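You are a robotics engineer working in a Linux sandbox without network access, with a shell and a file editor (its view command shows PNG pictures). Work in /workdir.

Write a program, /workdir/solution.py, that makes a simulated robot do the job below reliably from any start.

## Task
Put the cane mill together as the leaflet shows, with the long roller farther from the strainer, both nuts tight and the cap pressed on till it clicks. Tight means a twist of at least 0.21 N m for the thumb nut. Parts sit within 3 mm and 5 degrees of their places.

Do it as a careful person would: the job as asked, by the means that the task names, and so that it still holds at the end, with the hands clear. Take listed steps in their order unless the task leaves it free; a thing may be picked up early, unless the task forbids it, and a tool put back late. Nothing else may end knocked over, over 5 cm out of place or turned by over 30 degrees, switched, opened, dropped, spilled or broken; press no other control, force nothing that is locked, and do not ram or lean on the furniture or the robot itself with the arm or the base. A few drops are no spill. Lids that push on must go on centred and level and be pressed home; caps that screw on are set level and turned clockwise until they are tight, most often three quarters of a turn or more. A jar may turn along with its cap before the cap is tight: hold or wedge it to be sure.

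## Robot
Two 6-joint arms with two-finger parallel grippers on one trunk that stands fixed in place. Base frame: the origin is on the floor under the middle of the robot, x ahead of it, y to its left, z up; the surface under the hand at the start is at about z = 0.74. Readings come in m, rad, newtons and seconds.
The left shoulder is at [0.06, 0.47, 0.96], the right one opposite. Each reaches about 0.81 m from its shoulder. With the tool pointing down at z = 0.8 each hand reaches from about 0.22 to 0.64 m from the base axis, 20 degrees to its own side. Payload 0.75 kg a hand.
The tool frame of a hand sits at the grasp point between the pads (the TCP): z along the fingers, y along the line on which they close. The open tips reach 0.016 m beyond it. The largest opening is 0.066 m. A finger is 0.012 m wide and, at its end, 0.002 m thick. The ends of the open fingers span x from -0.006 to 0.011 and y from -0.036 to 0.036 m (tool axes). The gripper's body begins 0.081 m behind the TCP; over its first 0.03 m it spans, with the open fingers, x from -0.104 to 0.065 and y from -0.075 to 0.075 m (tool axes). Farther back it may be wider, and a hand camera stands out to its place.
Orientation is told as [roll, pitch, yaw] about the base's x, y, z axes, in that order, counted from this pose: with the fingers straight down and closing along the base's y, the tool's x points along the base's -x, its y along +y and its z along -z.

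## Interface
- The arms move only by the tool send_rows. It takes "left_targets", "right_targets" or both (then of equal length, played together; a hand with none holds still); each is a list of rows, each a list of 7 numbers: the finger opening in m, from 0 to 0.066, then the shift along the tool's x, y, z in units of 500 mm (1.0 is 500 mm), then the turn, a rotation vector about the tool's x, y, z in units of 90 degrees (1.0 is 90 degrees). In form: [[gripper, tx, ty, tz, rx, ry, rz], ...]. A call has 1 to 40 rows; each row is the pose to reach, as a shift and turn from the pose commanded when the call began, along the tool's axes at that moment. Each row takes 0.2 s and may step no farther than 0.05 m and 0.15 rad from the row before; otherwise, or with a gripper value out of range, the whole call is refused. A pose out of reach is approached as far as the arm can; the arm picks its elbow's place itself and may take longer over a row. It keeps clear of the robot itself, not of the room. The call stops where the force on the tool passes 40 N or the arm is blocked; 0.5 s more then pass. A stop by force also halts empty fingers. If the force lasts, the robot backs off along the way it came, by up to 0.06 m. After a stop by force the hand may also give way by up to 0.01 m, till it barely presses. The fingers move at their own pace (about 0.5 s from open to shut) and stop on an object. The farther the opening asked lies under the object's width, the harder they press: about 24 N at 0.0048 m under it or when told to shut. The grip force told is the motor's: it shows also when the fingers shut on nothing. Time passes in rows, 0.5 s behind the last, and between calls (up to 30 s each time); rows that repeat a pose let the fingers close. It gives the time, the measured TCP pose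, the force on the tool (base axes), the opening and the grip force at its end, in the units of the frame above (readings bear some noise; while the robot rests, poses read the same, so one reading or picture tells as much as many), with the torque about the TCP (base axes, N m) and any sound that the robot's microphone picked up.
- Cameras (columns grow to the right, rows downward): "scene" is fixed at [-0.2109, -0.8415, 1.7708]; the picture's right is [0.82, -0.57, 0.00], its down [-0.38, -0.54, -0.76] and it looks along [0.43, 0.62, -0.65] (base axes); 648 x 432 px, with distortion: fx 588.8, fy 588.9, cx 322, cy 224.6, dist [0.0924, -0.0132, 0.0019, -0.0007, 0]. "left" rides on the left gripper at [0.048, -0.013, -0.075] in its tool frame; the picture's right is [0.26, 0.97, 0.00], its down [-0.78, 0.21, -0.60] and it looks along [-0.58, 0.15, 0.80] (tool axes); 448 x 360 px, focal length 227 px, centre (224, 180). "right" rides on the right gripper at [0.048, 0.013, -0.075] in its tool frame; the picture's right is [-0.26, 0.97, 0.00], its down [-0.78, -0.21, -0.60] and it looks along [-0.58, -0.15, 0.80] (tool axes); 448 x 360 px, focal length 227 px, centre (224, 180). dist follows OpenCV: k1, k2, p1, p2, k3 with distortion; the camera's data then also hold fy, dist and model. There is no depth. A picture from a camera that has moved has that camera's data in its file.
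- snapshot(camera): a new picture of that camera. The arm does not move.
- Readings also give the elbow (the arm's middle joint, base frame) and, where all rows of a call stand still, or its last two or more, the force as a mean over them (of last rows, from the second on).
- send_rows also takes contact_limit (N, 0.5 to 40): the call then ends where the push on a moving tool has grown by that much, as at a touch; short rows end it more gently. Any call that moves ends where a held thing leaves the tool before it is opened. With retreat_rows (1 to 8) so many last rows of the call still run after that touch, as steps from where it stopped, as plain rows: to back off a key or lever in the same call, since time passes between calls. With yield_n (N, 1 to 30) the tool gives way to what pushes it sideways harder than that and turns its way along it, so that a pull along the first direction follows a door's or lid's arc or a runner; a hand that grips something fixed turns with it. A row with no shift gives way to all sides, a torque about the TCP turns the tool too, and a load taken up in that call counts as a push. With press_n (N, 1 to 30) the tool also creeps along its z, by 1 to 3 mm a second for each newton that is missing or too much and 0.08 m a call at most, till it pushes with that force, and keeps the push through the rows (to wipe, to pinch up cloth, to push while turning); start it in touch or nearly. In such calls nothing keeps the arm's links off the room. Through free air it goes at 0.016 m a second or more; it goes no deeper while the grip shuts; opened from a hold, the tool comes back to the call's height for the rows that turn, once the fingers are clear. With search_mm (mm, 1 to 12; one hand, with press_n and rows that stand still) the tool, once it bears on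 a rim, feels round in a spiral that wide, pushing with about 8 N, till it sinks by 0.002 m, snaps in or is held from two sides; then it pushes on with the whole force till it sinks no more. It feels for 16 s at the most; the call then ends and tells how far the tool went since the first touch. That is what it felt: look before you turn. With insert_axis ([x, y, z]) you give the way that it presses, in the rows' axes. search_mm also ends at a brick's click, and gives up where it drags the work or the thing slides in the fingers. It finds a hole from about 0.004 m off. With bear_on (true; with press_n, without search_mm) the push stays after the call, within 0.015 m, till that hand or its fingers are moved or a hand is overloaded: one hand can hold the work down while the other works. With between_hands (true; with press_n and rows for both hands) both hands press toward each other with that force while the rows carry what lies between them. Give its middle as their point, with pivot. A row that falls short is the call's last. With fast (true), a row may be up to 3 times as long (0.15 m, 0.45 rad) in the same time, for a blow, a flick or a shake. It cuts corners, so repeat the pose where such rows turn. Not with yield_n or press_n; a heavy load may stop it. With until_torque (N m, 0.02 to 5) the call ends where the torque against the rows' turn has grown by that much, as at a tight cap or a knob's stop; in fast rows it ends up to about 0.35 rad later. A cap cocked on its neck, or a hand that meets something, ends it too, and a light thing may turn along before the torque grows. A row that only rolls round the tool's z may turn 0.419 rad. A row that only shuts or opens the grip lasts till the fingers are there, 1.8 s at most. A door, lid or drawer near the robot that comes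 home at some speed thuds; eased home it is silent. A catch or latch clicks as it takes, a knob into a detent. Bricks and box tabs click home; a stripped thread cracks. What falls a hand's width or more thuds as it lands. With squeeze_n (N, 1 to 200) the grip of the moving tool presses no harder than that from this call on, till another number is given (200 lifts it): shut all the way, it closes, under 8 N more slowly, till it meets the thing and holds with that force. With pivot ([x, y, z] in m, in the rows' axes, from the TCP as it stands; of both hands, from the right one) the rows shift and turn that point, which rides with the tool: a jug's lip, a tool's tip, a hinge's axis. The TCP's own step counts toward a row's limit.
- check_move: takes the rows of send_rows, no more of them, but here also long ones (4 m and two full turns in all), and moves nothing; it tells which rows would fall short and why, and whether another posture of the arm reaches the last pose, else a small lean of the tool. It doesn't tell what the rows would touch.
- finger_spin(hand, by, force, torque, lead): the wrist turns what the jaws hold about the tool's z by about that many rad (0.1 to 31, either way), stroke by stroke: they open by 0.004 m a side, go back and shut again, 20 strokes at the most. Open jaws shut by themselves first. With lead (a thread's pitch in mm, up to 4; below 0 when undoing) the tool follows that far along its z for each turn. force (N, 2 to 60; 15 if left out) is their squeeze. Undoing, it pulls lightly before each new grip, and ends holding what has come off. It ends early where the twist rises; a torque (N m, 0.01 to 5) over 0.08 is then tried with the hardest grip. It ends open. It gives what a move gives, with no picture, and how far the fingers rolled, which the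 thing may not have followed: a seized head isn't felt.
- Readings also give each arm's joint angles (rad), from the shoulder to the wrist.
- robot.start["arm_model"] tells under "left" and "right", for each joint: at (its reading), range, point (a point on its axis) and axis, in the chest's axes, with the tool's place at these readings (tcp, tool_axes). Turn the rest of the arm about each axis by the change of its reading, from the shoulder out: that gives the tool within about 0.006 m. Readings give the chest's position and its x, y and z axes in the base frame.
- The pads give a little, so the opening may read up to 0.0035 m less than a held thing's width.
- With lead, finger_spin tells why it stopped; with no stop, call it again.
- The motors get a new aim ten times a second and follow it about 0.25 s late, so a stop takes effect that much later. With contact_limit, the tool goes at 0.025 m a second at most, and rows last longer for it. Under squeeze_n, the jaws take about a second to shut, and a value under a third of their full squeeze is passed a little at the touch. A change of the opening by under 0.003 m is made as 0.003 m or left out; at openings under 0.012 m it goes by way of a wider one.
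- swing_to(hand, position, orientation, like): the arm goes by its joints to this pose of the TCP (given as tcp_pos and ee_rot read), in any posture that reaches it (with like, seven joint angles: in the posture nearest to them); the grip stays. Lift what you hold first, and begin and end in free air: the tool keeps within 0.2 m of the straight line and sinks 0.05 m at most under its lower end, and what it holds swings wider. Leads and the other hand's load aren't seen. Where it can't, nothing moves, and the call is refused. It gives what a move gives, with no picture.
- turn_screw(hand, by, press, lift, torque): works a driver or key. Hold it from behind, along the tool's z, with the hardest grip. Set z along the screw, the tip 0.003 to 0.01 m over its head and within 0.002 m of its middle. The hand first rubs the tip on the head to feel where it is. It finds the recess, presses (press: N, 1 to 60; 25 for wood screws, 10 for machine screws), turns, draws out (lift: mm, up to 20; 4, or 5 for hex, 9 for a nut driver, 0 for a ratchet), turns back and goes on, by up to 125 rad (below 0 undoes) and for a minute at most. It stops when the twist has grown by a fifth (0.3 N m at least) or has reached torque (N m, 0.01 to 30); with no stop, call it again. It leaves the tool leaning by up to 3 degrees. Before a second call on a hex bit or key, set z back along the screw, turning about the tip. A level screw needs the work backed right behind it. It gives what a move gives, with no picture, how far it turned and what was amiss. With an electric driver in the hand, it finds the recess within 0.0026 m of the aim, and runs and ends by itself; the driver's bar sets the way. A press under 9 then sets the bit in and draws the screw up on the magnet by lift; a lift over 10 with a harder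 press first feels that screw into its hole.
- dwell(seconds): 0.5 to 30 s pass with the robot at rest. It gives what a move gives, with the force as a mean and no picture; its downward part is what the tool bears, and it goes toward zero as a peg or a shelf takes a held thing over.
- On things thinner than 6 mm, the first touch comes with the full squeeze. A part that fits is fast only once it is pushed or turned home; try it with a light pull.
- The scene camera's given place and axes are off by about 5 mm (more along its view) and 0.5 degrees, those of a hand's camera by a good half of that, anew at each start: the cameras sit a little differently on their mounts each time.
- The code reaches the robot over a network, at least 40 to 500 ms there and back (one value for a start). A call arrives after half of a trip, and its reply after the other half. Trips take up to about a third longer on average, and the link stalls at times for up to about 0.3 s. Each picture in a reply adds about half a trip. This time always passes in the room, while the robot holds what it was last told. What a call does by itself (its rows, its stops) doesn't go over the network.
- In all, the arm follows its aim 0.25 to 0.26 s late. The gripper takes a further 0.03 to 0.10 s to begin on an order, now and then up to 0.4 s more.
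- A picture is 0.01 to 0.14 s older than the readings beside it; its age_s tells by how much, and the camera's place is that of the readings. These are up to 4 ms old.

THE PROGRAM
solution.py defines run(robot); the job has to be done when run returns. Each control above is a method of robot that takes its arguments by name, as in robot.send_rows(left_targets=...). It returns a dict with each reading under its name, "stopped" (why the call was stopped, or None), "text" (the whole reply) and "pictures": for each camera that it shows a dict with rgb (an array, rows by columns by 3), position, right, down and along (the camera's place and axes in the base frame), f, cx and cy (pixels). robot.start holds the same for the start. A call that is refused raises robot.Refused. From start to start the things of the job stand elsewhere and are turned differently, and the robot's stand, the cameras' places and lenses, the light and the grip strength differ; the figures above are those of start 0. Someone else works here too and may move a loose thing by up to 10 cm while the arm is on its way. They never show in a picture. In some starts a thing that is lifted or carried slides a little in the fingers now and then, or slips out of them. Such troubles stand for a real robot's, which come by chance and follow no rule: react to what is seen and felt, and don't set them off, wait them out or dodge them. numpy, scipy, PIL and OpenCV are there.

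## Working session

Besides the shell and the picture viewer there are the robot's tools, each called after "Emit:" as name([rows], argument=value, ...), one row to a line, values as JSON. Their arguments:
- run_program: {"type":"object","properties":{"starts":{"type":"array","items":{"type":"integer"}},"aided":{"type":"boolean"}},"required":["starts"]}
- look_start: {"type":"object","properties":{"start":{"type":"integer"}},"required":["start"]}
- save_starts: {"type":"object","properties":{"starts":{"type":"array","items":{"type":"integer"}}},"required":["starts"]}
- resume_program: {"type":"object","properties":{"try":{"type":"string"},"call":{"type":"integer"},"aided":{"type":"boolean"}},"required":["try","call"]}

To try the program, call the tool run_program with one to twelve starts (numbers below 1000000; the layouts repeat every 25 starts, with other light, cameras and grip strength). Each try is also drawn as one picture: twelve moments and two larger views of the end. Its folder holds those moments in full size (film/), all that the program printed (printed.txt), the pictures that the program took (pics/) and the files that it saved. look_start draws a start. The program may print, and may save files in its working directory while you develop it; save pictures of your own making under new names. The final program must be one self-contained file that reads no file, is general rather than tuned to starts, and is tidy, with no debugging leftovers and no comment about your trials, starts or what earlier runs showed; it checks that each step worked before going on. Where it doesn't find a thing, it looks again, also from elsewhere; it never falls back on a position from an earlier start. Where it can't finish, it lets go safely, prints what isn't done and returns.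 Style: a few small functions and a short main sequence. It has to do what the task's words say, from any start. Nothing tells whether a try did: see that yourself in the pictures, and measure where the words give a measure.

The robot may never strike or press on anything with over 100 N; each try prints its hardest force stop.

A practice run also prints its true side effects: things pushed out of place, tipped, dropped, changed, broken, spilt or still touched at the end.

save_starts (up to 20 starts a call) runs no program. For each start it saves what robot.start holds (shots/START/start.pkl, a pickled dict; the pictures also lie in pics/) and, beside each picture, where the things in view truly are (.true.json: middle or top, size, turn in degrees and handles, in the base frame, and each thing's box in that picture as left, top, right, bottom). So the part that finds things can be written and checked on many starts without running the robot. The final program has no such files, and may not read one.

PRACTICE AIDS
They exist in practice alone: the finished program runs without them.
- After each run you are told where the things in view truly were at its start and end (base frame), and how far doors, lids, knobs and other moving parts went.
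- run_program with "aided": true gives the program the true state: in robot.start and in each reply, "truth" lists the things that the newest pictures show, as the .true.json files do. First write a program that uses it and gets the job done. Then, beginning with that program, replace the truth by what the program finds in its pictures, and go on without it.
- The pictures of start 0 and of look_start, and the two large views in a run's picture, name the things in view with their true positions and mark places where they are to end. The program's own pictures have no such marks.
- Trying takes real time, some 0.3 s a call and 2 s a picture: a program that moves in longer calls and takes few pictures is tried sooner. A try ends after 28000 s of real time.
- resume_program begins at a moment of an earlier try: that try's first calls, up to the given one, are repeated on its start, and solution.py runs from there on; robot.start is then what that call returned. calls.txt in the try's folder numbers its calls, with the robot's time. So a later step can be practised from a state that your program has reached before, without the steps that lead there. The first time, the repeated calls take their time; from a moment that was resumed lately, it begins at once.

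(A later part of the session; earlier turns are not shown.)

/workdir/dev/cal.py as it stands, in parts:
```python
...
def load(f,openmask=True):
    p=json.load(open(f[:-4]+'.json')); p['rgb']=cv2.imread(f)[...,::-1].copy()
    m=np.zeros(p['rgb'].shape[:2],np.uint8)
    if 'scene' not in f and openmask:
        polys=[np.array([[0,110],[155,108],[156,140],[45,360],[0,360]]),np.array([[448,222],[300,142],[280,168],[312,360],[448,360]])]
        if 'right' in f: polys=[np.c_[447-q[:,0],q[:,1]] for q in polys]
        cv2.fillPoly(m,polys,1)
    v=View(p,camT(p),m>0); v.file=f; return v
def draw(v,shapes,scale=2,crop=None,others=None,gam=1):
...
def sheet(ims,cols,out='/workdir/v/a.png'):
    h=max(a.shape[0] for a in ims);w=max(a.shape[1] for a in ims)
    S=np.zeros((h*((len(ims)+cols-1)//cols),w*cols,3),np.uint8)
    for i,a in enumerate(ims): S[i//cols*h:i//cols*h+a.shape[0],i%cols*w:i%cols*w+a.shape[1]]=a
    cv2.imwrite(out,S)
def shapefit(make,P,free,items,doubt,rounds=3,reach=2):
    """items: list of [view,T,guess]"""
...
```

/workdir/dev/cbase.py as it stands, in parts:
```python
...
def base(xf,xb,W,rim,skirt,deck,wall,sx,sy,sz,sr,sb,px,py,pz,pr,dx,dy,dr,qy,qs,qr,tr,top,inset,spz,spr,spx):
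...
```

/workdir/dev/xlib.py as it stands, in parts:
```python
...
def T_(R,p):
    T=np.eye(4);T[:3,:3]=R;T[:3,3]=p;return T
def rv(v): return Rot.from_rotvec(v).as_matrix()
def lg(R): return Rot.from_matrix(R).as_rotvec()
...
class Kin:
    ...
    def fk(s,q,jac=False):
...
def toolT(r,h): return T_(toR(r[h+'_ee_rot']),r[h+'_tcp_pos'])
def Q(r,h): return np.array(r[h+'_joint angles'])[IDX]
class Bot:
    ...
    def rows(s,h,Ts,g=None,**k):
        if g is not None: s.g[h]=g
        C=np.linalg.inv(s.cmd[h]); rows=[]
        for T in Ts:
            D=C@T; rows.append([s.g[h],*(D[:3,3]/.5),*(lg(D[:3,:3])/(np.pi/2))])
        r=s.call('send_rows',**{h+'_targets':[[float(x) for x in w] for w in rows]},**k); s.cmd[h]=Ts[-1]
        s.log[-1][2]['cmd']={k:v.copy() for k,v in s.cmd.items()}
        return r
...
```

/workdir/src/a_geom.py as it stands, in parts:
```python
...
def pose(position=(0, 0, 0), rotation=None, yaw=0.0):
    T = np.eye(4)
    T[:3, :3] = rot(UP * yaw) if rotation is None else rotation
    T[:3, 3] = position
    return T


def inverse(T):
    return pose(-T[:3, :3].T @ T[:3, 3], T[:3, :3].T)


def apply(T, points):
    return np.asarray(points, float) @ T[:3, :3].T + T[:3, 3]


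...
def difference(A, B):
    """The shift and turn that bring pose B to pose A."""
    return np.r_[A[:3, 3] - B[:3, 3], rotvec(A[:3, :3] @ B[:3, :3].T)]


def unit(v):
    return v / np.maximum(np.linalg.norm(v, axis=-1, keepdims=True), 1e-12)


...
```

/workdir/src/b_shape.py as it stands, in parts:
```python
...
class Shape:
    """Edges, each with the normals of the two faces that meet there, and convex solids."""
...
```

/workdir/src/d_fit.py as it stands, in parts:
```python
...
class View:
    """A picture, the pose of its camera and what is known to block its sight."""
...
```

View /workdir/v/a.png

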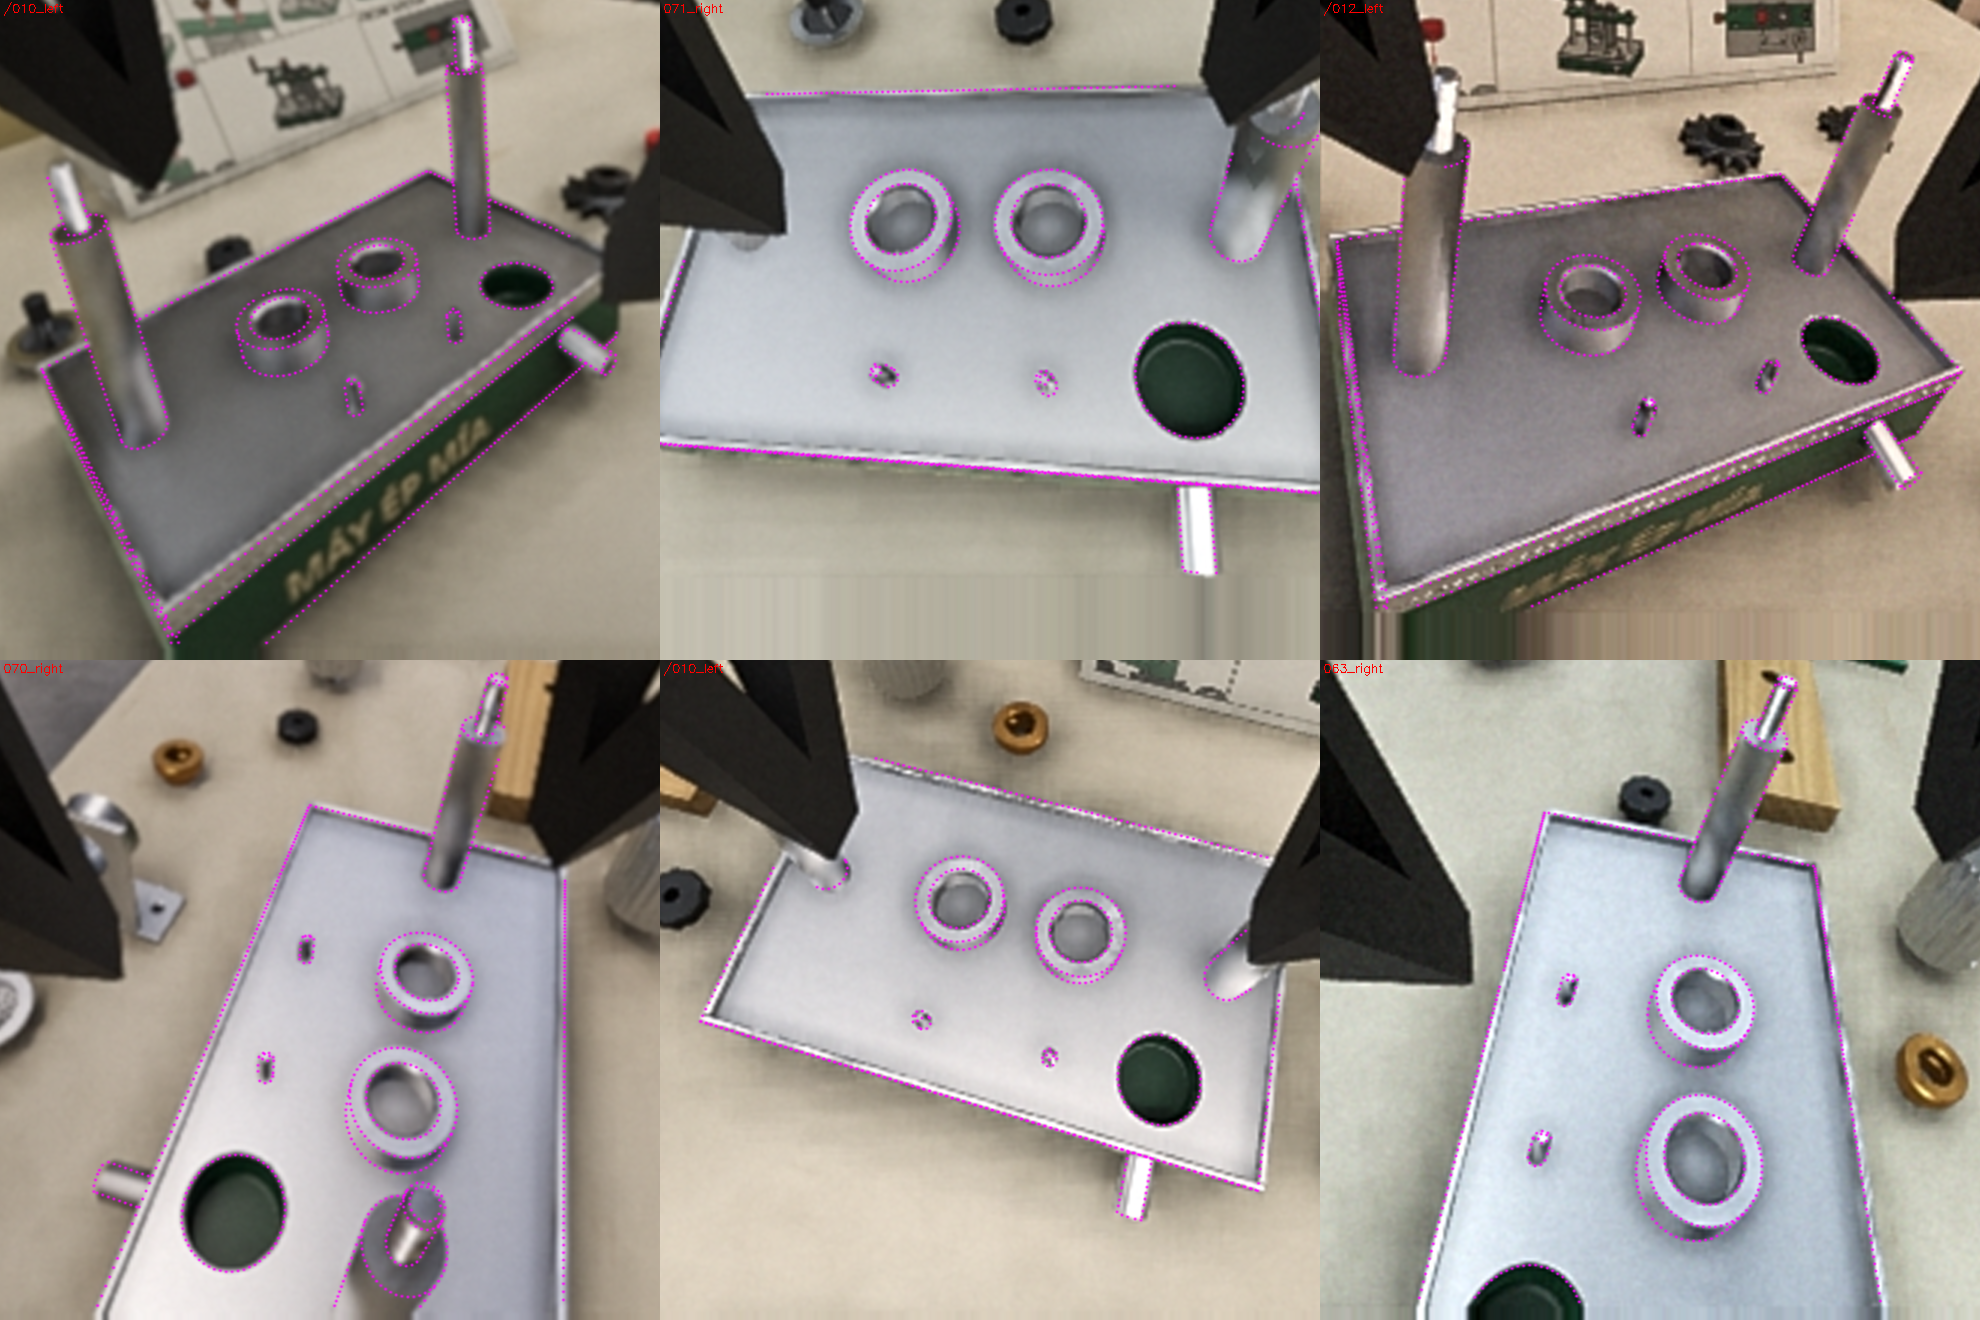

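```bash
cd /workdir
cat > dev/cbase2.py <<'E'
from cbase import *
P={'xf': -76, 'xb': 59.5, 'W': 116, 'rim': 46.45, 'skirt': 36.22, 'deck': 41.02, 'wall': 2, 'sx': 0, 'sy': 27.46, 'sz': 55.73, 'sr': 19.31, 'sb': 13.46, 'px': -51.7, 'py': 27.54, 'pz': 55.99, 'pr': 2.84, 'dx': -47, 'dy': -73.2, 'dr': 17.14, 'qy': 93.7, 'qs': 135.03, 'qr': 9.01, 'tr': 3.88, 'top': 161, 'inset': 0.84, 'spz': 26.69, 'spr': 4.9, 'spx': -98}
items=[];S=base(**P)
for s,B in((0,(.47,0)),(1,(.52,0)),(8,(.42,.1))):
    L=pickle.load(open(f'runs/006_start{s}/log.pkl','rb'))
    idx=[i for i,(n,k,d) in enumerate(L) if n=='snapshot' and k['camera']!='scene'][:44]
    fs=sorted(glob.glob(f'runs/006_start{s}/pics/*t.png'))[2:46]
    for f,i in zip(fs,idx):
        v=load(f); G=pose([*B,.74])
        T,q,c=fit(S,G,[v],[.015]*3+[.04]*3,search=25,reaches=(8,6,4,2)); items.append([v,T,G,(s,i)])
its=[i[:3] for i in items]
free=[k for k in P if k not in('top','sx','wall')]
for r in(2,2,2): P=shapefit(base,P,free,its,[.05]*3+[.1]*3,reach=r)
S=base(**P); out=[]
for (v,T,G),it in zip(its,items):
    T,q,c=fit(S,T,[v],[.05]*3+[.1]*3,reaches=(2,2)); out.append((it[3],G@inverse(T)@v.camera,v.camera,q,c,G))
pickle.dump(out,open('dev/camtrue.pkl','wb'))
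E
python3 dev/cbase2.py
cat > dev/an3.py <<'E'
import sys; sys.path.insert(0,'dev')
from xlib import *
from scipy.optimize import least_squares
np.set_printoptions(precision=1,suppress=True,linewidth=200)
D=pickle.load(open('dev/camtrue.pkl','rb'))
for s in(0,1,8):
    L=pickle.load(open(f'runs/006_start{s}/log.pkl','rb'))
    for h in('left','right'):
        K=Kin(L[0][2],h); rows=[]; 
        for (ss,i),Ct,Cb,q,c,G in D:
            if ss==s and L[i][1]['camera']==h:
                j=max(k for k in range(i-1) if h+'_joint angles' in L[k][2])
                rows.append((Q(L[i-1][2],h),Ct,Cb,toolT(L[i-1][2],h),np.sign(Q(L[i-1][2],h)-Q(L[j][2],h)),G))
        M=np.linalg.inv(rows[0][3])@rows[0][2]
        def res(x,mode):
            r=[]
            for q,Ct,Cb,Tb,sg,G in rows:
                F,J=K.fk(q,True); g=-(J[2]+np.cross(J[3:].T,F[:3,2]*-.1)[:,2])
                dq=x[:6]+(x[12:18]*g if mode>=1 else 0)+(x[18:24]*sg if mode==2 else 0)+(x[18:24]*np.tanh(g/.005) if mode==3 else 0)
                C=K.fk(q+dq)@np.linalg.inv(F)@Cb@T_(rv(x[9:12]),x[6:9])
                E=C@np.linalg.inv(Ct); p=G[:3,3]+[0,0,.05]
                r.append(np.r_[E[:3,:3]@p+E[:3,3]-p,lg(E[:3,:3])*.2])
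            return np.r_[np.ravel(r)*1e3,x[6:9]/.003*.5,x[9:12]/.005*.5,x[12:]/.05*.5,x[:6]/.05*.5]
        for mode in(0,1,2,3):
            o=least_squares(res,np.zeros(24),args=(mode,),loss='soft_l1'); e=o.fun[:6*len(rows)].reshape(-1,6)
            print(s,h[0],mode,'rms',e.std(0)*[1,1,1,5,5,5],'off',o.x[:6]*1e3,'mnt',o.x[6:12]*1e3,*(['flex',o.x[12:18]*1e3] if mode else []),*([o.x[18:]*1e3] if mode>1 else []))
E
python3 dev/an3.py
```

```text
{'xf': -77.02, 'xb': 59.73, 'W': 117.71, 'rim': 45.35, 'skirt': 34.59, 'deck': 39.88, 'wall': 2, 'sx': 0, 'sy': 27.88, 'sz': 54.79, 'sr': 19.6, 'sb': 13.67, 'px': -52.49, 'py': 27.89, 'pz': 55.28, 'pr': 2.85, 'dx': -47.72, 'dy': -74.23, 'dr': 17.35, 'qy': 95.0, 'qs': 135.24, 'qr': 9.1, 'tr': 3.88, 'top': 161, 'inset': 0.06, 'spz': 25.41, 'spr': 4.91, 'spx': -99.44} found 0.665
{'xf': -76.77, 'xb': 59.37, 'W': 117.44, 'rim': 45.64, 'skirt': 34.89, 'deck': 40.19, 'wall': 2, 'sx': 0, 'sy': 27.8, 'sz': 55.04, 'sr': 19.54, 'sb': 13.65, 'px': -52.29, 'py': 27.82, 'pz': 55.43, 'pr': 2.84, 'dx': -47.59, 'dy': -74.01, 'dr': 17.3, 'qy': 94.71, 'qs': 135.36, 'qr': 9.07, 'tr': 3.9, 'top': 161, 'inset': 0.1, 'spz': 25.82, 'spr': 4.89, 'spx': -99.12} found 0.672
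{'xf': -76.77, 'xb': 59.26, 'W': 117.4, 'rim': 45.68, 'skirt': 34.91, 'deck': 40.22, 'wall': 2, 'sx': 0, 'sy': 27.8, 'sz': 55.03, 'sr': 19.54, 'sb': 13.66, 'px': -52.29, 'py': 27.8, 'pz': 55.5, 'pr': 2.85, 'dx': -47.59, 'dy': -73.99, 'dr': 17.29, 'qy': 94.68, 'qs': 135.35, 'qr': 9.08, 'tr': 3.9, 'top': 161, 'inset': 0.1, 'spz': 25.88, 'spr': 4.9, 'spx': -99.11} found 0.674
0 l 0 rms [1.  1.3 1.6 8.8 7.9 9.7] off [  0.4  -7.5  13.9  23.9 -27.5  71.2] mnt [ 0.9  0.9 -8.   2.8  1.2 -0.1]
0 l 1 rms [0.8 1.3 1.6 8.9 7.8 9.7] off [  1.1 -15.8  13.   23.  -25.7  72.4] mnt [ 1.1  0.4 -6.9  2.8  1.  -0.5] flex [  0.    9.2  10.2 113.1 -50.3  -0.1]
0 l 2 rms [0.8 1.1 1.6 8.7 7.7 9.7] off [  1.4 -20.   14.   22.9 -27.4  72.8] mnt [ 1.   0.7 -7.6  2.7  1.1 -0.1] flex [  0.   20.4   8.1 113.6 -57.7  -0.1] [-0.6 -2.9 -3.3 -0.1 -1.7 -0.3]
0 l 3 rms [0.8 1.3 1.7 8.9 7.8 9.7] off [  1.   -8.1   2.2  23.1 -11.2  72.4] mnt [ 1.1  0.4 -6.9  2.6  0.8 -0.5] flex [  0.    9.8  38.4 142.7 -17.4  -0.1] [  0.   -8.1   2.2  -0.6 -15.9 -10.9]
0 r 0 rms [ 0.8  0.5  1.   3.2 20.   1.7] off [ -9.6  -1.7  14.3  30.8 -11.8 -18.4] mnt [ 0.7  0.2 -8.1 -2.3 -3.7 -2.6]
0 r 1 rms [ 0.7  0.5  0.9  3.4 19.9  1.9] off [ -9.2 -10.1  35.6  30.5 -13.2 -18. ] mnt [ 0.7  0.3 -7.8 -1.9 -3.7 -2.7] flex [  0.   11.9 -56.6  12.5 -30.1  -0. ]
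0 r 2 rms [ 0.7  0.5  0.8  3.4 19.9  2. ] off [ -9.3 -14.   42.5  30.8 -14.6 -18.3] mnt [ 0.9  0.5 -7.8 -1.9 -3.9 -2.8] flex [ -0.   19.1 -74.4  12.6 -14.2  -0. ] [ 0.1 -2.  -2.1  0.2 -0.7  0.2]
0 r 3 rms [ 0.7  0.5  0.9  3.4 19.9  1.9] off [ -9.2  -5.   18.   30.5 -12.4 -18. ] mnt [ 0.7  0.4 -7.8 -1.9 -3.7 -2.7] flex [ -0.   11.9 -57.3  17.8 -28.3  -0. ] [-0.  -5.  18.  -0.2 -1.  -3.4]
1 l 0 rms [ 2.3  2.9  3.8 14.7 30.7  6.7] off [ 31.8  -5.1  16.8 -65.5 -41.2  20.3] mnt [-0.9  1.5  0.7 -3.2 -2.  -1.6]
1 l 1 rms [ 2.2  3.   3.7 15.7 30.9  6.3] off [ 32.6 -25.9  21.1 -65.8 -41.   21.6] mnt [-0.7  0.4  2.6 -2.7 -2.  -1.6] flex [ -0.   26.8   2.9 132.9 -14.3   0.1]
1 l 2 rms [ 2.2  2.9  3.7 15.5 30.9  6.1] off [ 32.4 -22.9  17.  -65.4 -39.9  21.4] mnt [-0.8  0.3  2.6 -2.8 -1.7 -1.4] flex [  0.   20.8  13.3 132.  -20.4   0.1] [ 0.1  0.8  0.6 -0.2 -0.5  0. ]
1 l 3 rms [ 2.2  3.   3.7 15.8 30.3  6.3] off [ 32.9 -14.1  12.8 -65.7 -24.2  21.9] mnt [-0.7  0.3  3.1 -2.6 -1.9 -1.7] flex [  0.   26.9  -4.2   0.  -17.8   0.1] [  0.  -14.1  12.8   3.4 -17.   11.5]
1 r 0 rms [ 0.5  0.8  1.1 11.6  8.3  3.5] off [  3.    8.8 -10.6 -16.   23.8 -42.3] mnt [ 0.2  3.7 -9.2 -2.7  5.4  3.5]
1 r 1 rms [ 0.5  0.8  1.  11.9  8.2  3.5] off [  2.   24.7 -18.  -14.6  25.5 -43.8] mnt [ 0.6  3.1 -8.7 -3.8  4.6  2.9] flex [  0.  -29.2  12.6  40.4  82.8   0. ]
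1 r 2 rms [ 0.5  0.7  0.9 12.2  8.2  2.9] off [  1.7  17.3 -25.1 -14.3  26.5 -44.2] mnt [ 0.7  2.6 -8.4 -4.3  4.5  2.8] flex [ -0.  -16.4  32.6  12.3  90.6  -0.2] [ 0.2 -1.  -0.6 -1.3 -0.4 -1.9]
1 r 3 rms [ 0.4  0.8  1.  11.7  8.   3.4] off [  1.9  11.4  -8.8 -14.4   3.6 -44.1] mnt [ 0.7  2.7 -8.3 -3.7  4.3  2.8] flex [ -0.  -27.9  11.  -52.4  90.   -0. ] [-0.  11.4 -8.8  3.  22.5 -4.1]
8 l 0 rms [ 5.2  4.9  4.4 17.3 15.3 10.8] off [-29.9 -15.6  23.8  75.5 -10.3 -15.9] mnt [ -0.9   0.6 -11.4   2.   -0.4   0. ]
8 l 1 rms [ 5.2  4.9  4.4 17.3 15.2 10.8] off [-29.9 -18.   34.3  75.4 -10.5 -16. ] mnt [ -0.9   0.5 -11.4   2.1  -0.5  -0. ] flex [  0.    5.  -34.2 -15.9  18.5  -0.1]
8 l 2 rms [ 5.1  4.7  4.5 17.  15.  10.8] off [-29.7 -21.8  44.9  75.9 -12.5 -16.1] mnt [ -1.    0.9 -12.1   1.7  -0.    0.3] flex [ -0.   18.7 -68.6 -38.   29.7  -0.1] [ 0.1 -3.8 -3.6 -0.7 -1.6 -0.1]
8 l 3 rms [ 5.1  4.9  4.4 17.3 15.2 10.8] off [-29.8  -9.1  18.1  75.3 -10.4 -15.8] mnt [ -0.9   0.5 -11.3   2.1  -0.5  -0. ] flex [  0.    5.2 -40.9  -8.6   8.8  -0.1] [  0.   -9.1  18.1  -0.2   0.4 -25. ]
8 r 0 rms [0.5 0.8 0.8 5.6 7.6 2.2] off [ 22.7  10.   -5.7 -50.5 -11.5  14.1] mnt [-0.4  2.7 -1.9  3.4  2.4  2.1]
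8 r 1 rms [0.5 0.8 0.7 5.6 7.6 2.1] off [ 23.1  -0.    4.1 -51.1 -12.1  14.6] mnt [-0.4  2.1 -0.9  3.7  2.2  2. ] flex [  0.   12.3 -23.2  42.   31.1  -0. ]
8 r 2 rms [0.4 0.8 0.5 5.8 7.6 1.9] off [ 22.8   1.9  -1.4 -50.4 -13.1  14. ] mnt [-0.5  2.4 -1.5  3.2  2.   1.8] flex [ -0.   12.3 -11.   25.5  64.8  -0. ] [-0.3  1.   2.2 -0.5  1.2  0.2]
8 r 3 rms [0.5 0.8 0.7 5.6 7.6 2.1] off [ 23.1   0.1   2.  -51.2  -6.2  14.6] mnt [-0.4  2.2 -1.   3.7  2.3  2. ] flex [ -0.   12.1 -22.8  56.4  30.1  -0. ] [ 0.   0.1  2.  -0.4 -6.  -6.8]
```

```bash
cd /workdir; cat > dev/an3.py <<'E'
import sys; sys.path.insert(0,'dev')
from xlib import *
from scipy.optimize import least_squares
np.set_printoptions(precision=1,suppress=True,linewidth=200)
D=pickle.load(open('dev/camtrue.pkl','rb'))
for s in(0,1,8):
    L=pickle.load(open(f'runs/006_start{s}/log.pkl','rb'))
    for h in('left','right'):
        K=Kin(L[0][2],h); rows=[]; 
        for (ss,i),Ct,Cb,q,c,G in D:
            if ss==s and L[i][1]['camera']==h:
                j=max(k for k in range(i-1) if h+'_joint angles' in L[k][2])
                rows.append((Q(L[i-1][2],h),Ct,Cb,q,np.sign(Q(L[i-1][2],h)-Q(L[j][2],h)),G))
        def res(x,mode,rows):
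            r=[]
            for q,Ct,Cb,Tb,sg,G in rows:
                Ct=Ct.copy(); Ct[:3,3]=G[:3,3]+(Ct[:3,3]-G[:3,3])*(1+x[24])
                F,J=K.fk(q,True); g=-(J[2]+np.cross(J[3:].T,F[:3,2]*-.1)[:,2])
                dq=x[:6]+(x[12:18]*g if mode>=1 else 0)+(x[18:24]*sg if mode==2 else 0)
                C=K.fk(q+dq)@np.linalg.inv(F)@Cb@T_(rv(x[9:12]),x[6:9])
                E=C@np.linalg.inv(Ct); p=G[:3,3]+[0,0,.05]
                r.append(np.r_[E[:3,:3]@p+E[:3,3]-p,lg(E[:3,:3])*.2])
            return np.r_[np.ravel(r)*1e3,x[6:9]/.003*.5,x[9:12]/.005*.5,x[12:]/.05*.5,x[:6]/.05*.5]
        o=least_squares(res,np.zeros(25),args=(0,rows),loss='cauchy'); e=o.fun[:6*len(rows)].reshape(-1,6)
        n=np.linalg.norm(e,axis=1); print('bad',[(round(a,1),round(r[3],2)) for a,r in zip(n.tolist(),rows) if a>3.5],'medq',np.median([r[3] for r in rows]))
        rows=[r for r,a in zip(rows,n) if a<3.5]
        for mode in(0,2):
            o=least_squares(res,np.zeros(25),args=(mode,rows),loss='soft_l1'); e=o.fun[:6*len(rows)].reshape(-1,6)
            print(s,h[0],mode,'rms',e.std(0)*[1,1,1,5,5,5],'sc',round(o.x[24]*100,1),'off',o.x[:6]*1e3,'mnt',o.x[6:12]*1e3,*(['flex',o.x[12:18]*1e3] if mode else []),*([o.x[18:24]*1e3] if mode>1 else []))
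E
python3 dev/an3.py | sed 's/np.float64//g'
```

```text
bad [(10.2, (0.51)), (4.9, (0.52)), (10.5, (0.37)), (4.3, (0.62)), (3.6, (0.63))] medq 0.6341852581551704
0 l 0 rms [0.7 0.9 0.6 4.2 4.  3.4] sc -2.5 off [  0.7 -11.   16.4  23.3 -28.5  72.4] mnt [ 1.2 -3.4  0.7  2.3  1.3  0.4]
0 l 2 rms [0.4 0.5 0.5 4.3 3.9 3.1] sc -2.3 off [  1.7 -18.4  17.4  21.9 -27.8  73.9] mnt [ 1.3 -3.5  1.2  2.7  0.9 -0.3] flex [  0.    8.2   5.6 135.9 -35.1  -0.1] [-0.1 -0.7  0.2  0.6  1.8  0.8]
bad [(9.6, (0.74)), (16.6, (0.71))] medq 0.7363356283670708
0 r 0 rms [0.6 0.4 0.7 3.3 3.  2. ] sc -3.3 off [-10.5  -0.4  14.4  30.6 -13.4 -19.4] mnt [ 0.6 -3.4  1.2 -2.8 -3.4 -2.5]
0 r 2 rms [0.5 0.4 0.7 3.4 3.1 2.2] sc -3.0 off [ -9.9  -3.9  33.6  30.3 -15.5 -18.8] mnt [ 0.5 -2.9  0.3 -2.6 -3.4 -2.5] flex [  0.    4.6 -51.4  12.9 -25.3  -0. ] [-0.4 -0.8 -1.  -0.1 -0.1 -0.1]
bad [(8.1, (0.6)), (11.5, (0.47)), (8.5, (0.51)), (13.4, (0.53)), (6.5, (0.57)), (11.0, (0.55)), (24.4, (0.46)), (12.6, (0.49)), (23.9, (0.56))] medq 0.6784079038467639
1 l 0 rms [0.8 0.7 0.7 3.7 3.1 4. ] sc -0.9 off [ 33.8  -3.6  16.3 -69.9 -42.6  24.2] mnt [-1.2  0.5  3.6 -3.3 -1.3 -0.9]
1 l 2 rms [0.5 0.6 0.5 4.2 1.5 3.1] sc -0.9 off [ 35.2 -24.9  25.9 -70.9 -39.7  26.2] mnt [-0.7 -0.7  5.7 -3.4 -1.1 -1.1] flex [ -0.   25.6 -12.  140.8 -58.5   0. ] [-0.2  0.2 -0.  -1.7 -0.2 -1. ]
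bad [(6.7, (0.6)), (5.2, (0.71)), (5.1, (0.62)), (9.4, (0.6))] medq 0.7047038311419161
1 r 0 rms [0.5 0.7 0.9 4.6 4.  2.8] sc -2.0 off [  2.1  10.2 -10.5 -15.1  21.4 -43.4] mnt [ 0.2  1.4 -3.8 -3.6  5.1  3.2]
1 r 2 rms [0.4 0.6 0.6 3.6 3.3 2.2] sc -2.6 off [  0.1  31.6 -28.1 -12.1  24.1 -46.5] mnt [ 0.9 -0.  -1.7 -5.6  3.7  2.1] flex [  0.  -36.6  38.  -22.   78.5  -0.1] [-0.4 -0.5 -0.3 -2.3 -0.3 -2.1]
bad [(3.8, (0.67)), (35.0, (0.39)), (10.9, (0.53)), (7.4, (0.65)), (15.4, (0.34)), (14.0, (0.51)), (4.2, (0.71)), (25.1, (0.31))] medq 0.697128296572028
8 l 0 rms [0.4 0.3 0.6 2.2 4.3 1.8] sc -3.8 off [-30.4 -13.2  31.1  74.8 -20.7 -16.3] mnt [-0.2 -2.3 -2.5  1.2 -0.7 -0.4]
8 l 2 rms [0.4 0.3 0.3 2.5 4.3 1.7] sc -3.7 off [-30.5 -24.5  30.7  74.6 -19.5 -16.3] mnt [-0.2 -2.4 -2.6  1.1 -1.  -0.6] flex [ 0.  23.6  0.5 29.   0.6 -0. ] [ 0.2 -1.1 -1.8  0.  -1.7  0.6]
bad [(3.8, (0.61)), (8.5, (0.59))] medq 0.7527183838304061
8 r 0 rms [0.2 0.4 0.3 2.1 2.8 1.7] sc -2.4 off [ 21.4  11.6  -5.6 -49.9 -13.4  13.1] mnt [-0.2  0.3  4.3  4.1  2.   1.6]
8 r 2 rms [0.2 0.4 0.3 2.  2.1 1.5] sc -2.7 off [ 21.5  11.2  -7.8 -50.6 -12.9  13.2] mnt [-0.2 -0.7  5.9  3.9  2.2  1.7] flex [-0.  -1.3  5.7 48.9 30.8 -0. ] [-0.4 -0.4 -0.5 -0.6 -0.1  0.2]
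```

```bash
cd /workdir
cat > src/e_kin.py <<'E'
# ---------------------------------------------------------------- an arm's geometry

JOINTS = [0, 1, 3, 4, 5, 6]
JOINT_AXES = np.array([UP, [0, 1, 0], [0, 1, 0], UP, [0, 1, 0], UP])


def camera_pose(picture):
    axes = np.array([picture["right"], picture["down"], picture["along"]]).T
    return pose(picture["position"], Rotation.from_matrix(axes).as_matrix())


class Linkage:
    """An arm's links, with the errors of its joint readings and of its camera's mount.

    Angles are counted from the arm standing straight up, the same way round for both arms.
    """

    def __init__(self, start, side):
        model = start["arm_model"][side]
        self.side = side
        axes, points = unit(np.array(model["axis"])[JOINTS]), np.array(model["point"])[JOINTS]
        T, upright, directions = np.eye(4), [], []
        for axis, point, angle in zip(axes, points, np.array(model["at"])[JOINTS]):
            upright.append(apply(T, point))
            directions.append(T[:3, :3] @ axis)
            T = T @ pose(point, rot(-angle * axis)) @ pose(-point)
        self.signs = np.sign(np.sum(directions * JOINT_AXES, 1))
        self.limits = np.sort(np.array(model["range"])[JOINTS] * self.signs[:, None], 1)
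        self.shoulder = upright[1] + start["chest position"]
        self.upper = (upright[2] - upright[1]) * [1, 0, 1]
        self.fore = upright[4][2] - upright[2][2]
        self.hand = apply(T, model["tcp"])[2] - upright[4][2]
        self.given_mount = inverse(self.forward(self.angles(start))) @ camera_pose(start["pictures"][side])
        self.mount = self.given_mount
        self.errors = np.zeros(10)

    def angles(self, reply):
        return np.array(reply[self.side + "_joint angles"])[JOINTS] * self.signs

    def frames(self, q):
        T, out = np.eye(4), []
        for link, axis, angle in zip((self.shoulder, 0 * UP, self.upper, self.fore * UP, 0 * UP, 0 * UP), JOINT_AXES, q):
            T = T @ pose(link, rot(axis * angle))
            out.append(T)
        return out + [T @ pose(self.hand * UP)]

    def forward(self, q):
        return self.frames(q)[-1]

    def backward(self, T):
        """The elbow-up angles for a tool pose, or None out of reach."""
        wrist = T[:3, 3] - self.hand * T[:3, 2] - self.shoulder
        span, upper = np.linalg.norm(wrist), np.linalg.norm(self.upper)
        bend = (span ** 2 - upper ** 2 - self.fore ** 2) / (2 * upper * self.fore)
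        if abs(bend) >= 1:
            return None
        bend, offset = np.arccos(bend), np.arctan2(self.upper[0], self.upper[2])
        waist = np.arctan2(wrist[1], wrist[0])
        lift = np.arccos(wrist[2] / span) - np.arctan2(self.fore * np.sin(bend), upper + self.fore * np.cos(bend))
        R = (rot(UP * waist) @ rot([0, lift + bend, 0])).T @ T[:3, :3]
        return np.array([waist, lift - offset, bend + offset,
                         np.arctan2(R[1, 2], R[0, 2]), np.arccos(np.clip(R[2, 2], -1, 1)), np.arctan2(R[2, 1], -R[2, 0])])

    def loads(self, q):
        """The lever (m) of the hand's weight about each joint."""
        frames = self.frames(q)
        weight = apply(frames[-1], [0, 0, -0.1])
        return np.array([-np.cross(F[:3, :3] @ axis, weight - F[:3, 3])[2] for F, axis in zip(frames, JOINT_AXES)])

    def misreading(self, q, errors=None):
        errors = self.errors if errors is None else errors
        return errors[:6] + np.r_[0, errors[6:], 0] * self.loads(q)

    def true_pose(self, q, errors=None):
        return self.forward(q + self.misreading(q, errors))

    def readings_for(self, T):
        """What the joints read when the tool is truly at T, or None."""
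        q = self.backward(T)
        return None if q is None else q - self.misreading(q - self.errors[:6])


E
cat > dev/cal2.py <<'E'
from cal import *
exec(open('/workdir/src/e_kin.py').read())
def loadrun(d,start):
    """views with joint readings; returns list of (view, side, q, width, logindex)"""
    L=pickle.load(open(d+'/log.pkl','rb')); st=pickle.load(open(f'/workdir/shots/{start}/start.pkl','rb'))
    K={h:Linkage(st,h) for h in('left','right')}
    fs=[f for f in sorted(glob.glob(d+'/pics/*.png')) if '/000_' not in f]; out=[]; last=L[0][2]
    for i,(n,k,r) in enumerate(L):
        if 'left_tcp_pos' in r: last=r
        if n=='snapshot':
            f=fs.pop(0); h=k['camera']; assert h in f
            if h!='scene': out.append((f,h,K[h].angles(last),last[h+'_gripper_width'],i))
    return K,L,out
E
cat > dev/cfing.py <<'E'
from cal2 import *
def finger(xb,xc,zt,yb,yc,ax,ay,dx,dy,th,ex,ey):
    B=[xb,yb,zt];C=[xc,yc,zt];B2=[xb,yb+th,zt];A=[ax,ay,-15];D=[dx,dy,-25];E=[ex,ey,-15]
    n=[[0,0,1],[0,0,-1]]
    return np.array([[B,C],[B2,A],[C,D]])*MM
def fingers(g=66,**P):
    e=finger(**P); out=[]
    for k in(1,-1):
        out+=list((e+[0,g/2*MM,0])*[1,k,1])
    e=np.array(out); n=np.tile(np.array([[0,0,1.],[0,0,-1]]),(len(e),1,1))
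    return Shape(np.concatenate([e,n],1))
P=dict(xb=6,xc=-5,zt=16,yb=0,yc=0,ax=16,ay=14,dx=-12,dy=1,th=1,ex=0,ey=0)
if __name__=='__main__':
    M={'left':[],'right':[]}; med={}
    for s in range(40):
        st=pickle.load(open(f'shots/{s}/start.pkl','rb'))
        for h in M: M[h].append((Linkage(st,h).given_mount,st['pictures'][h]['rgb']))
    K=Linkage(st,'left'); print(K.signs,K.shoulder*1e3,K.upper*1e3,K.fore,K.hand,K.limits); q=K.angles(st); print(q,K.backward(K.forward(q)),K.forward(q)[:3,3]*1e3,st['left_tcp_pos'])
    tips=[]
    for h in M:
        T=np.array([m for m,_ in M[h]]); print(h,T[:,:3,3].mean(0)*1e3,T[:,:3,3].std(0)*1e3,np.round(T[:,:3,:3].mean(0),4).tolist(),T[:,:3,:3].std(0).max())
        med[h]=(pose(T[:,:3,3].mean(0),Rotation.from_matrix(T[:,:3,:3]).mean().as_matrix()),np.median([a for _,a in M[h]],0).astype(np.uint8))
    ims=[]
    for h in M:
        v=View(dict(rgb=med[h][1],f=227,cx=224,cy=180),med[h][0]); ims.append(draw(v,[fingers(**P)],2,gam=.6))
    sheet(ims,2)
    pickle.dump(med,open('dev/med.pkl','wb'))
E
python3 dev/cfing.py
```

```text
[-1.  1.  1. -1.  1. -1.] [ 60.  470.1 960.1] [ 59.56  -0.   299.96] 0.29997962975921966 0.19971359816753087 [[-3.05  3.05]
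 [-1.82  1.22]
 [ 0.03  3.11]
 [-3.05  3.05]
 [-1.83  2.2 ]
 [-3.05  3.05]]
[-1.04  0.14  1.3  -0.    1.71 -1.04] [-1.04  0.14  1.3   0.    1.71 -1.04] [ 260.92  127.8  1085.86] [0.2607, 0.1276, 1.086]
left [ 48.19 -12.84 -75.08] [0.72 0.53 0.52] [[0.2565, -0.7753, -0.5772], [0.9665, 0.2057, 0.1532], [-0.0, -0.5972, 0.8021]] 0.0013375945695238147
right [ 48.21  12.82 -74.59] [0.46 0.5  0.36] [[-0.257, -0.775, -0.5773], [0.9664, -0.2063, -0.1533], [-0.0003, -0.5974, 0.802]] 0.001266361753416446
```

View /workdir/v/a.png

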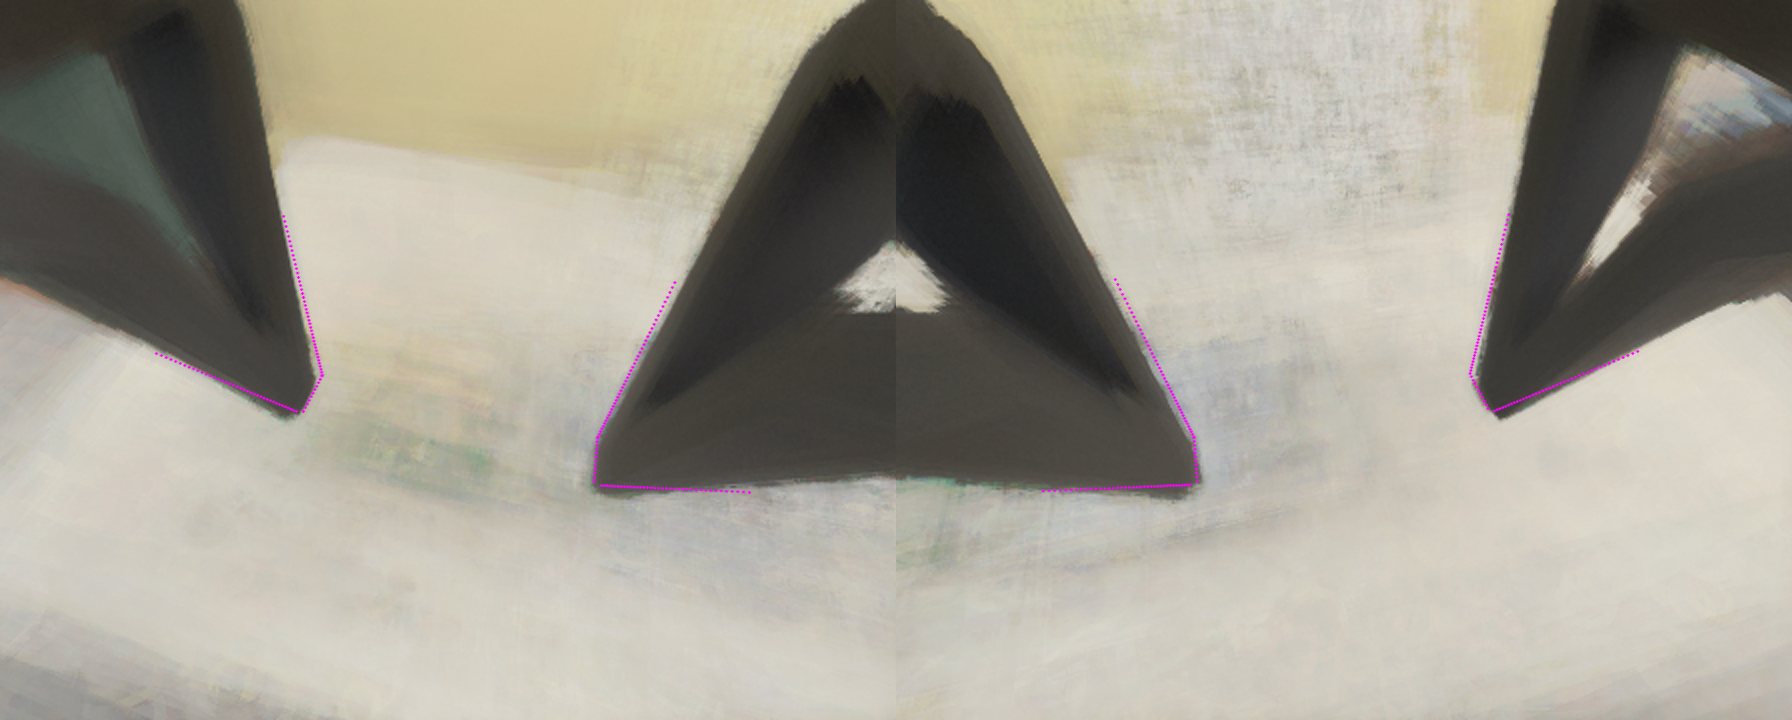

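```bash
cd /workdir; cat > dev/cfing2.py <<'E'
from cfing import *
med=pickle.load(open('dev/med.pkl','rb'))
items=[];S=fingers(**P)
for s in range(40):
    st=pickle.load(open(f'shots/{s}/start.pkl','rb'))
    for h in med:
        v=View(st['pictures'][h],med[h][0]); T,q,c=fit(S,np.eye(4),[v],[.003]*3+[.005]*3,search=20,reaches=(8,6,4,2))
        items.append([v,T,np.eye(4),q])
print(np.sort([i[3] for i in items])[::8])
its=[i[:3] for i in items if i[3]>.55]
for r in(4,3,2,2):
    P=shapefit(fingers,P,['xb','xc','yb','yc','ay','dy','th'],its,[.003]*3+[.005]*3,reach=r)
    D=np.array([difference(i[1],np.eye(4)) for i in its])*1e3; print(len(its),D.mean(0),D.std(0))
K,L,V=loadrun('runs/006_start0',0)
ims=[]
for f,h,q,w,i in V[-5:]+V[3:4]:
    v=load(f,False); v.camera=med[h][0]; S=fingers(g=w*1e3,**P)
    T,qq,c=fit(S,np.eye(4),[v],[.003]*3+[.005]*3,search=15,reaches=(6,4,2)); print(w,qq,difference(T,np.eye(4))*1e3); ims.append(draw(v,[S.at(T)],2,crop=520,gam=.6))
sheet(ims,3)
for h in med:
    E=np.array([difference(inverse(K[h].forward(q))@load(f).camera,med[h][0]) for f,hh,q,w,i in V if hh==h]); print(E.mean(0)*1e3,E.std(0)*1e3)
E
python3 dev/cfing2.py
```

```text
[0.33 0.42 0.46 0.48 0.49 0.5  0.51 0.53 0.54 0.58]
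{'xb': 9.12, 'xc': -0.11, 'zt': 16, 'yb': -0.26, 'yc': -0.44, 'ax': 16, 'ay': 25.36, 'dx': -12, 'dy': 2.21, 'th': 0.36, 'ex': 0, 'ey': 0} found 0.655
14 [-0.56 -0.55 -0.52 -3.05  2.07  1.69] [2.28 1.74 1.37 7.64 2.06 8.16]
{'xb': 9.64, 'xc': 0.59, 'zt': 16, 'yb': -0.36, 'yc': -0.45, 'ax': 16, 'ay': 28.24, 'dx': -12, 'dy': 2.57, 'th': 1.58, 'ex': 0, 'ey': 0} found 0.639
14 [-1.85 -0.49 -0.47 -1.24  0.69  2.8 ] [ 2.29  1.7   1.43  5.38  2.81 11.42]
{'xb': 9.02, 'xc': 0.59, 'zt': 16, 'yb': -0.54, 'yc': -0.54, 'ax': 16, 'ay': 29.26, 'dx': -12, 'dy': 2.48, 'th': 4.21, 'ex': 0, 'ey': 0} found 0.637
14 [-1.92 -0.49 -0.75 -0.12 -0.34  3.06] [ 2.29  1.7   1.45  4.91  3.15 13.31]
{'xb': 8.6, 'xc': 0.57, 'zt': 16, 'yb': -0.56, 'yc': -0.54, 'ax': 16, 'ay': 30.16, 'dx': -12, 'dy': 2.47, 'th': 5.77, 'ex': 0, 'ey': 0} found 0.634
14 [-1.91 -0.5  -0.82 -0.01 -0.57  2.59] [ 2.31  1.7   1.46  5.29  3.72 14.36]
0.0496 0.5078522614871261 [-2.28 -1.53 -5.33 -3.26 -0.97  0.11]
0.0347 0.48438033773144584 [-0.75 -1.46  0.64 -1.8  -0.78  0.88]
0.0195 0.43199219655651405 [ 1.23 -1.76  0.43 -1.97 -0.73  0.01]
0.009 0.42390335565003856 [ 2.65 -1.78  1.69 -2.14 -0.3   0.88]
0.0 0.31428504084032255 [-5.38  1.92 -1.47  3.18 -1.26 -0.93]
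0.0659 0.5345151044857688 [-2.46 -1.37 -3.09 -3.08  1.48  1.78]
[ 0.19  0.51 -0.26  0.06 -1.4  -0.81] [0.59 0.48 0.62 2.06 2.37 2.17]
[-0.42 -0.04  0.26  0.48  0.6  -0.76] [0.46 0.46 0.4  1.09 1.2  1.88]
```

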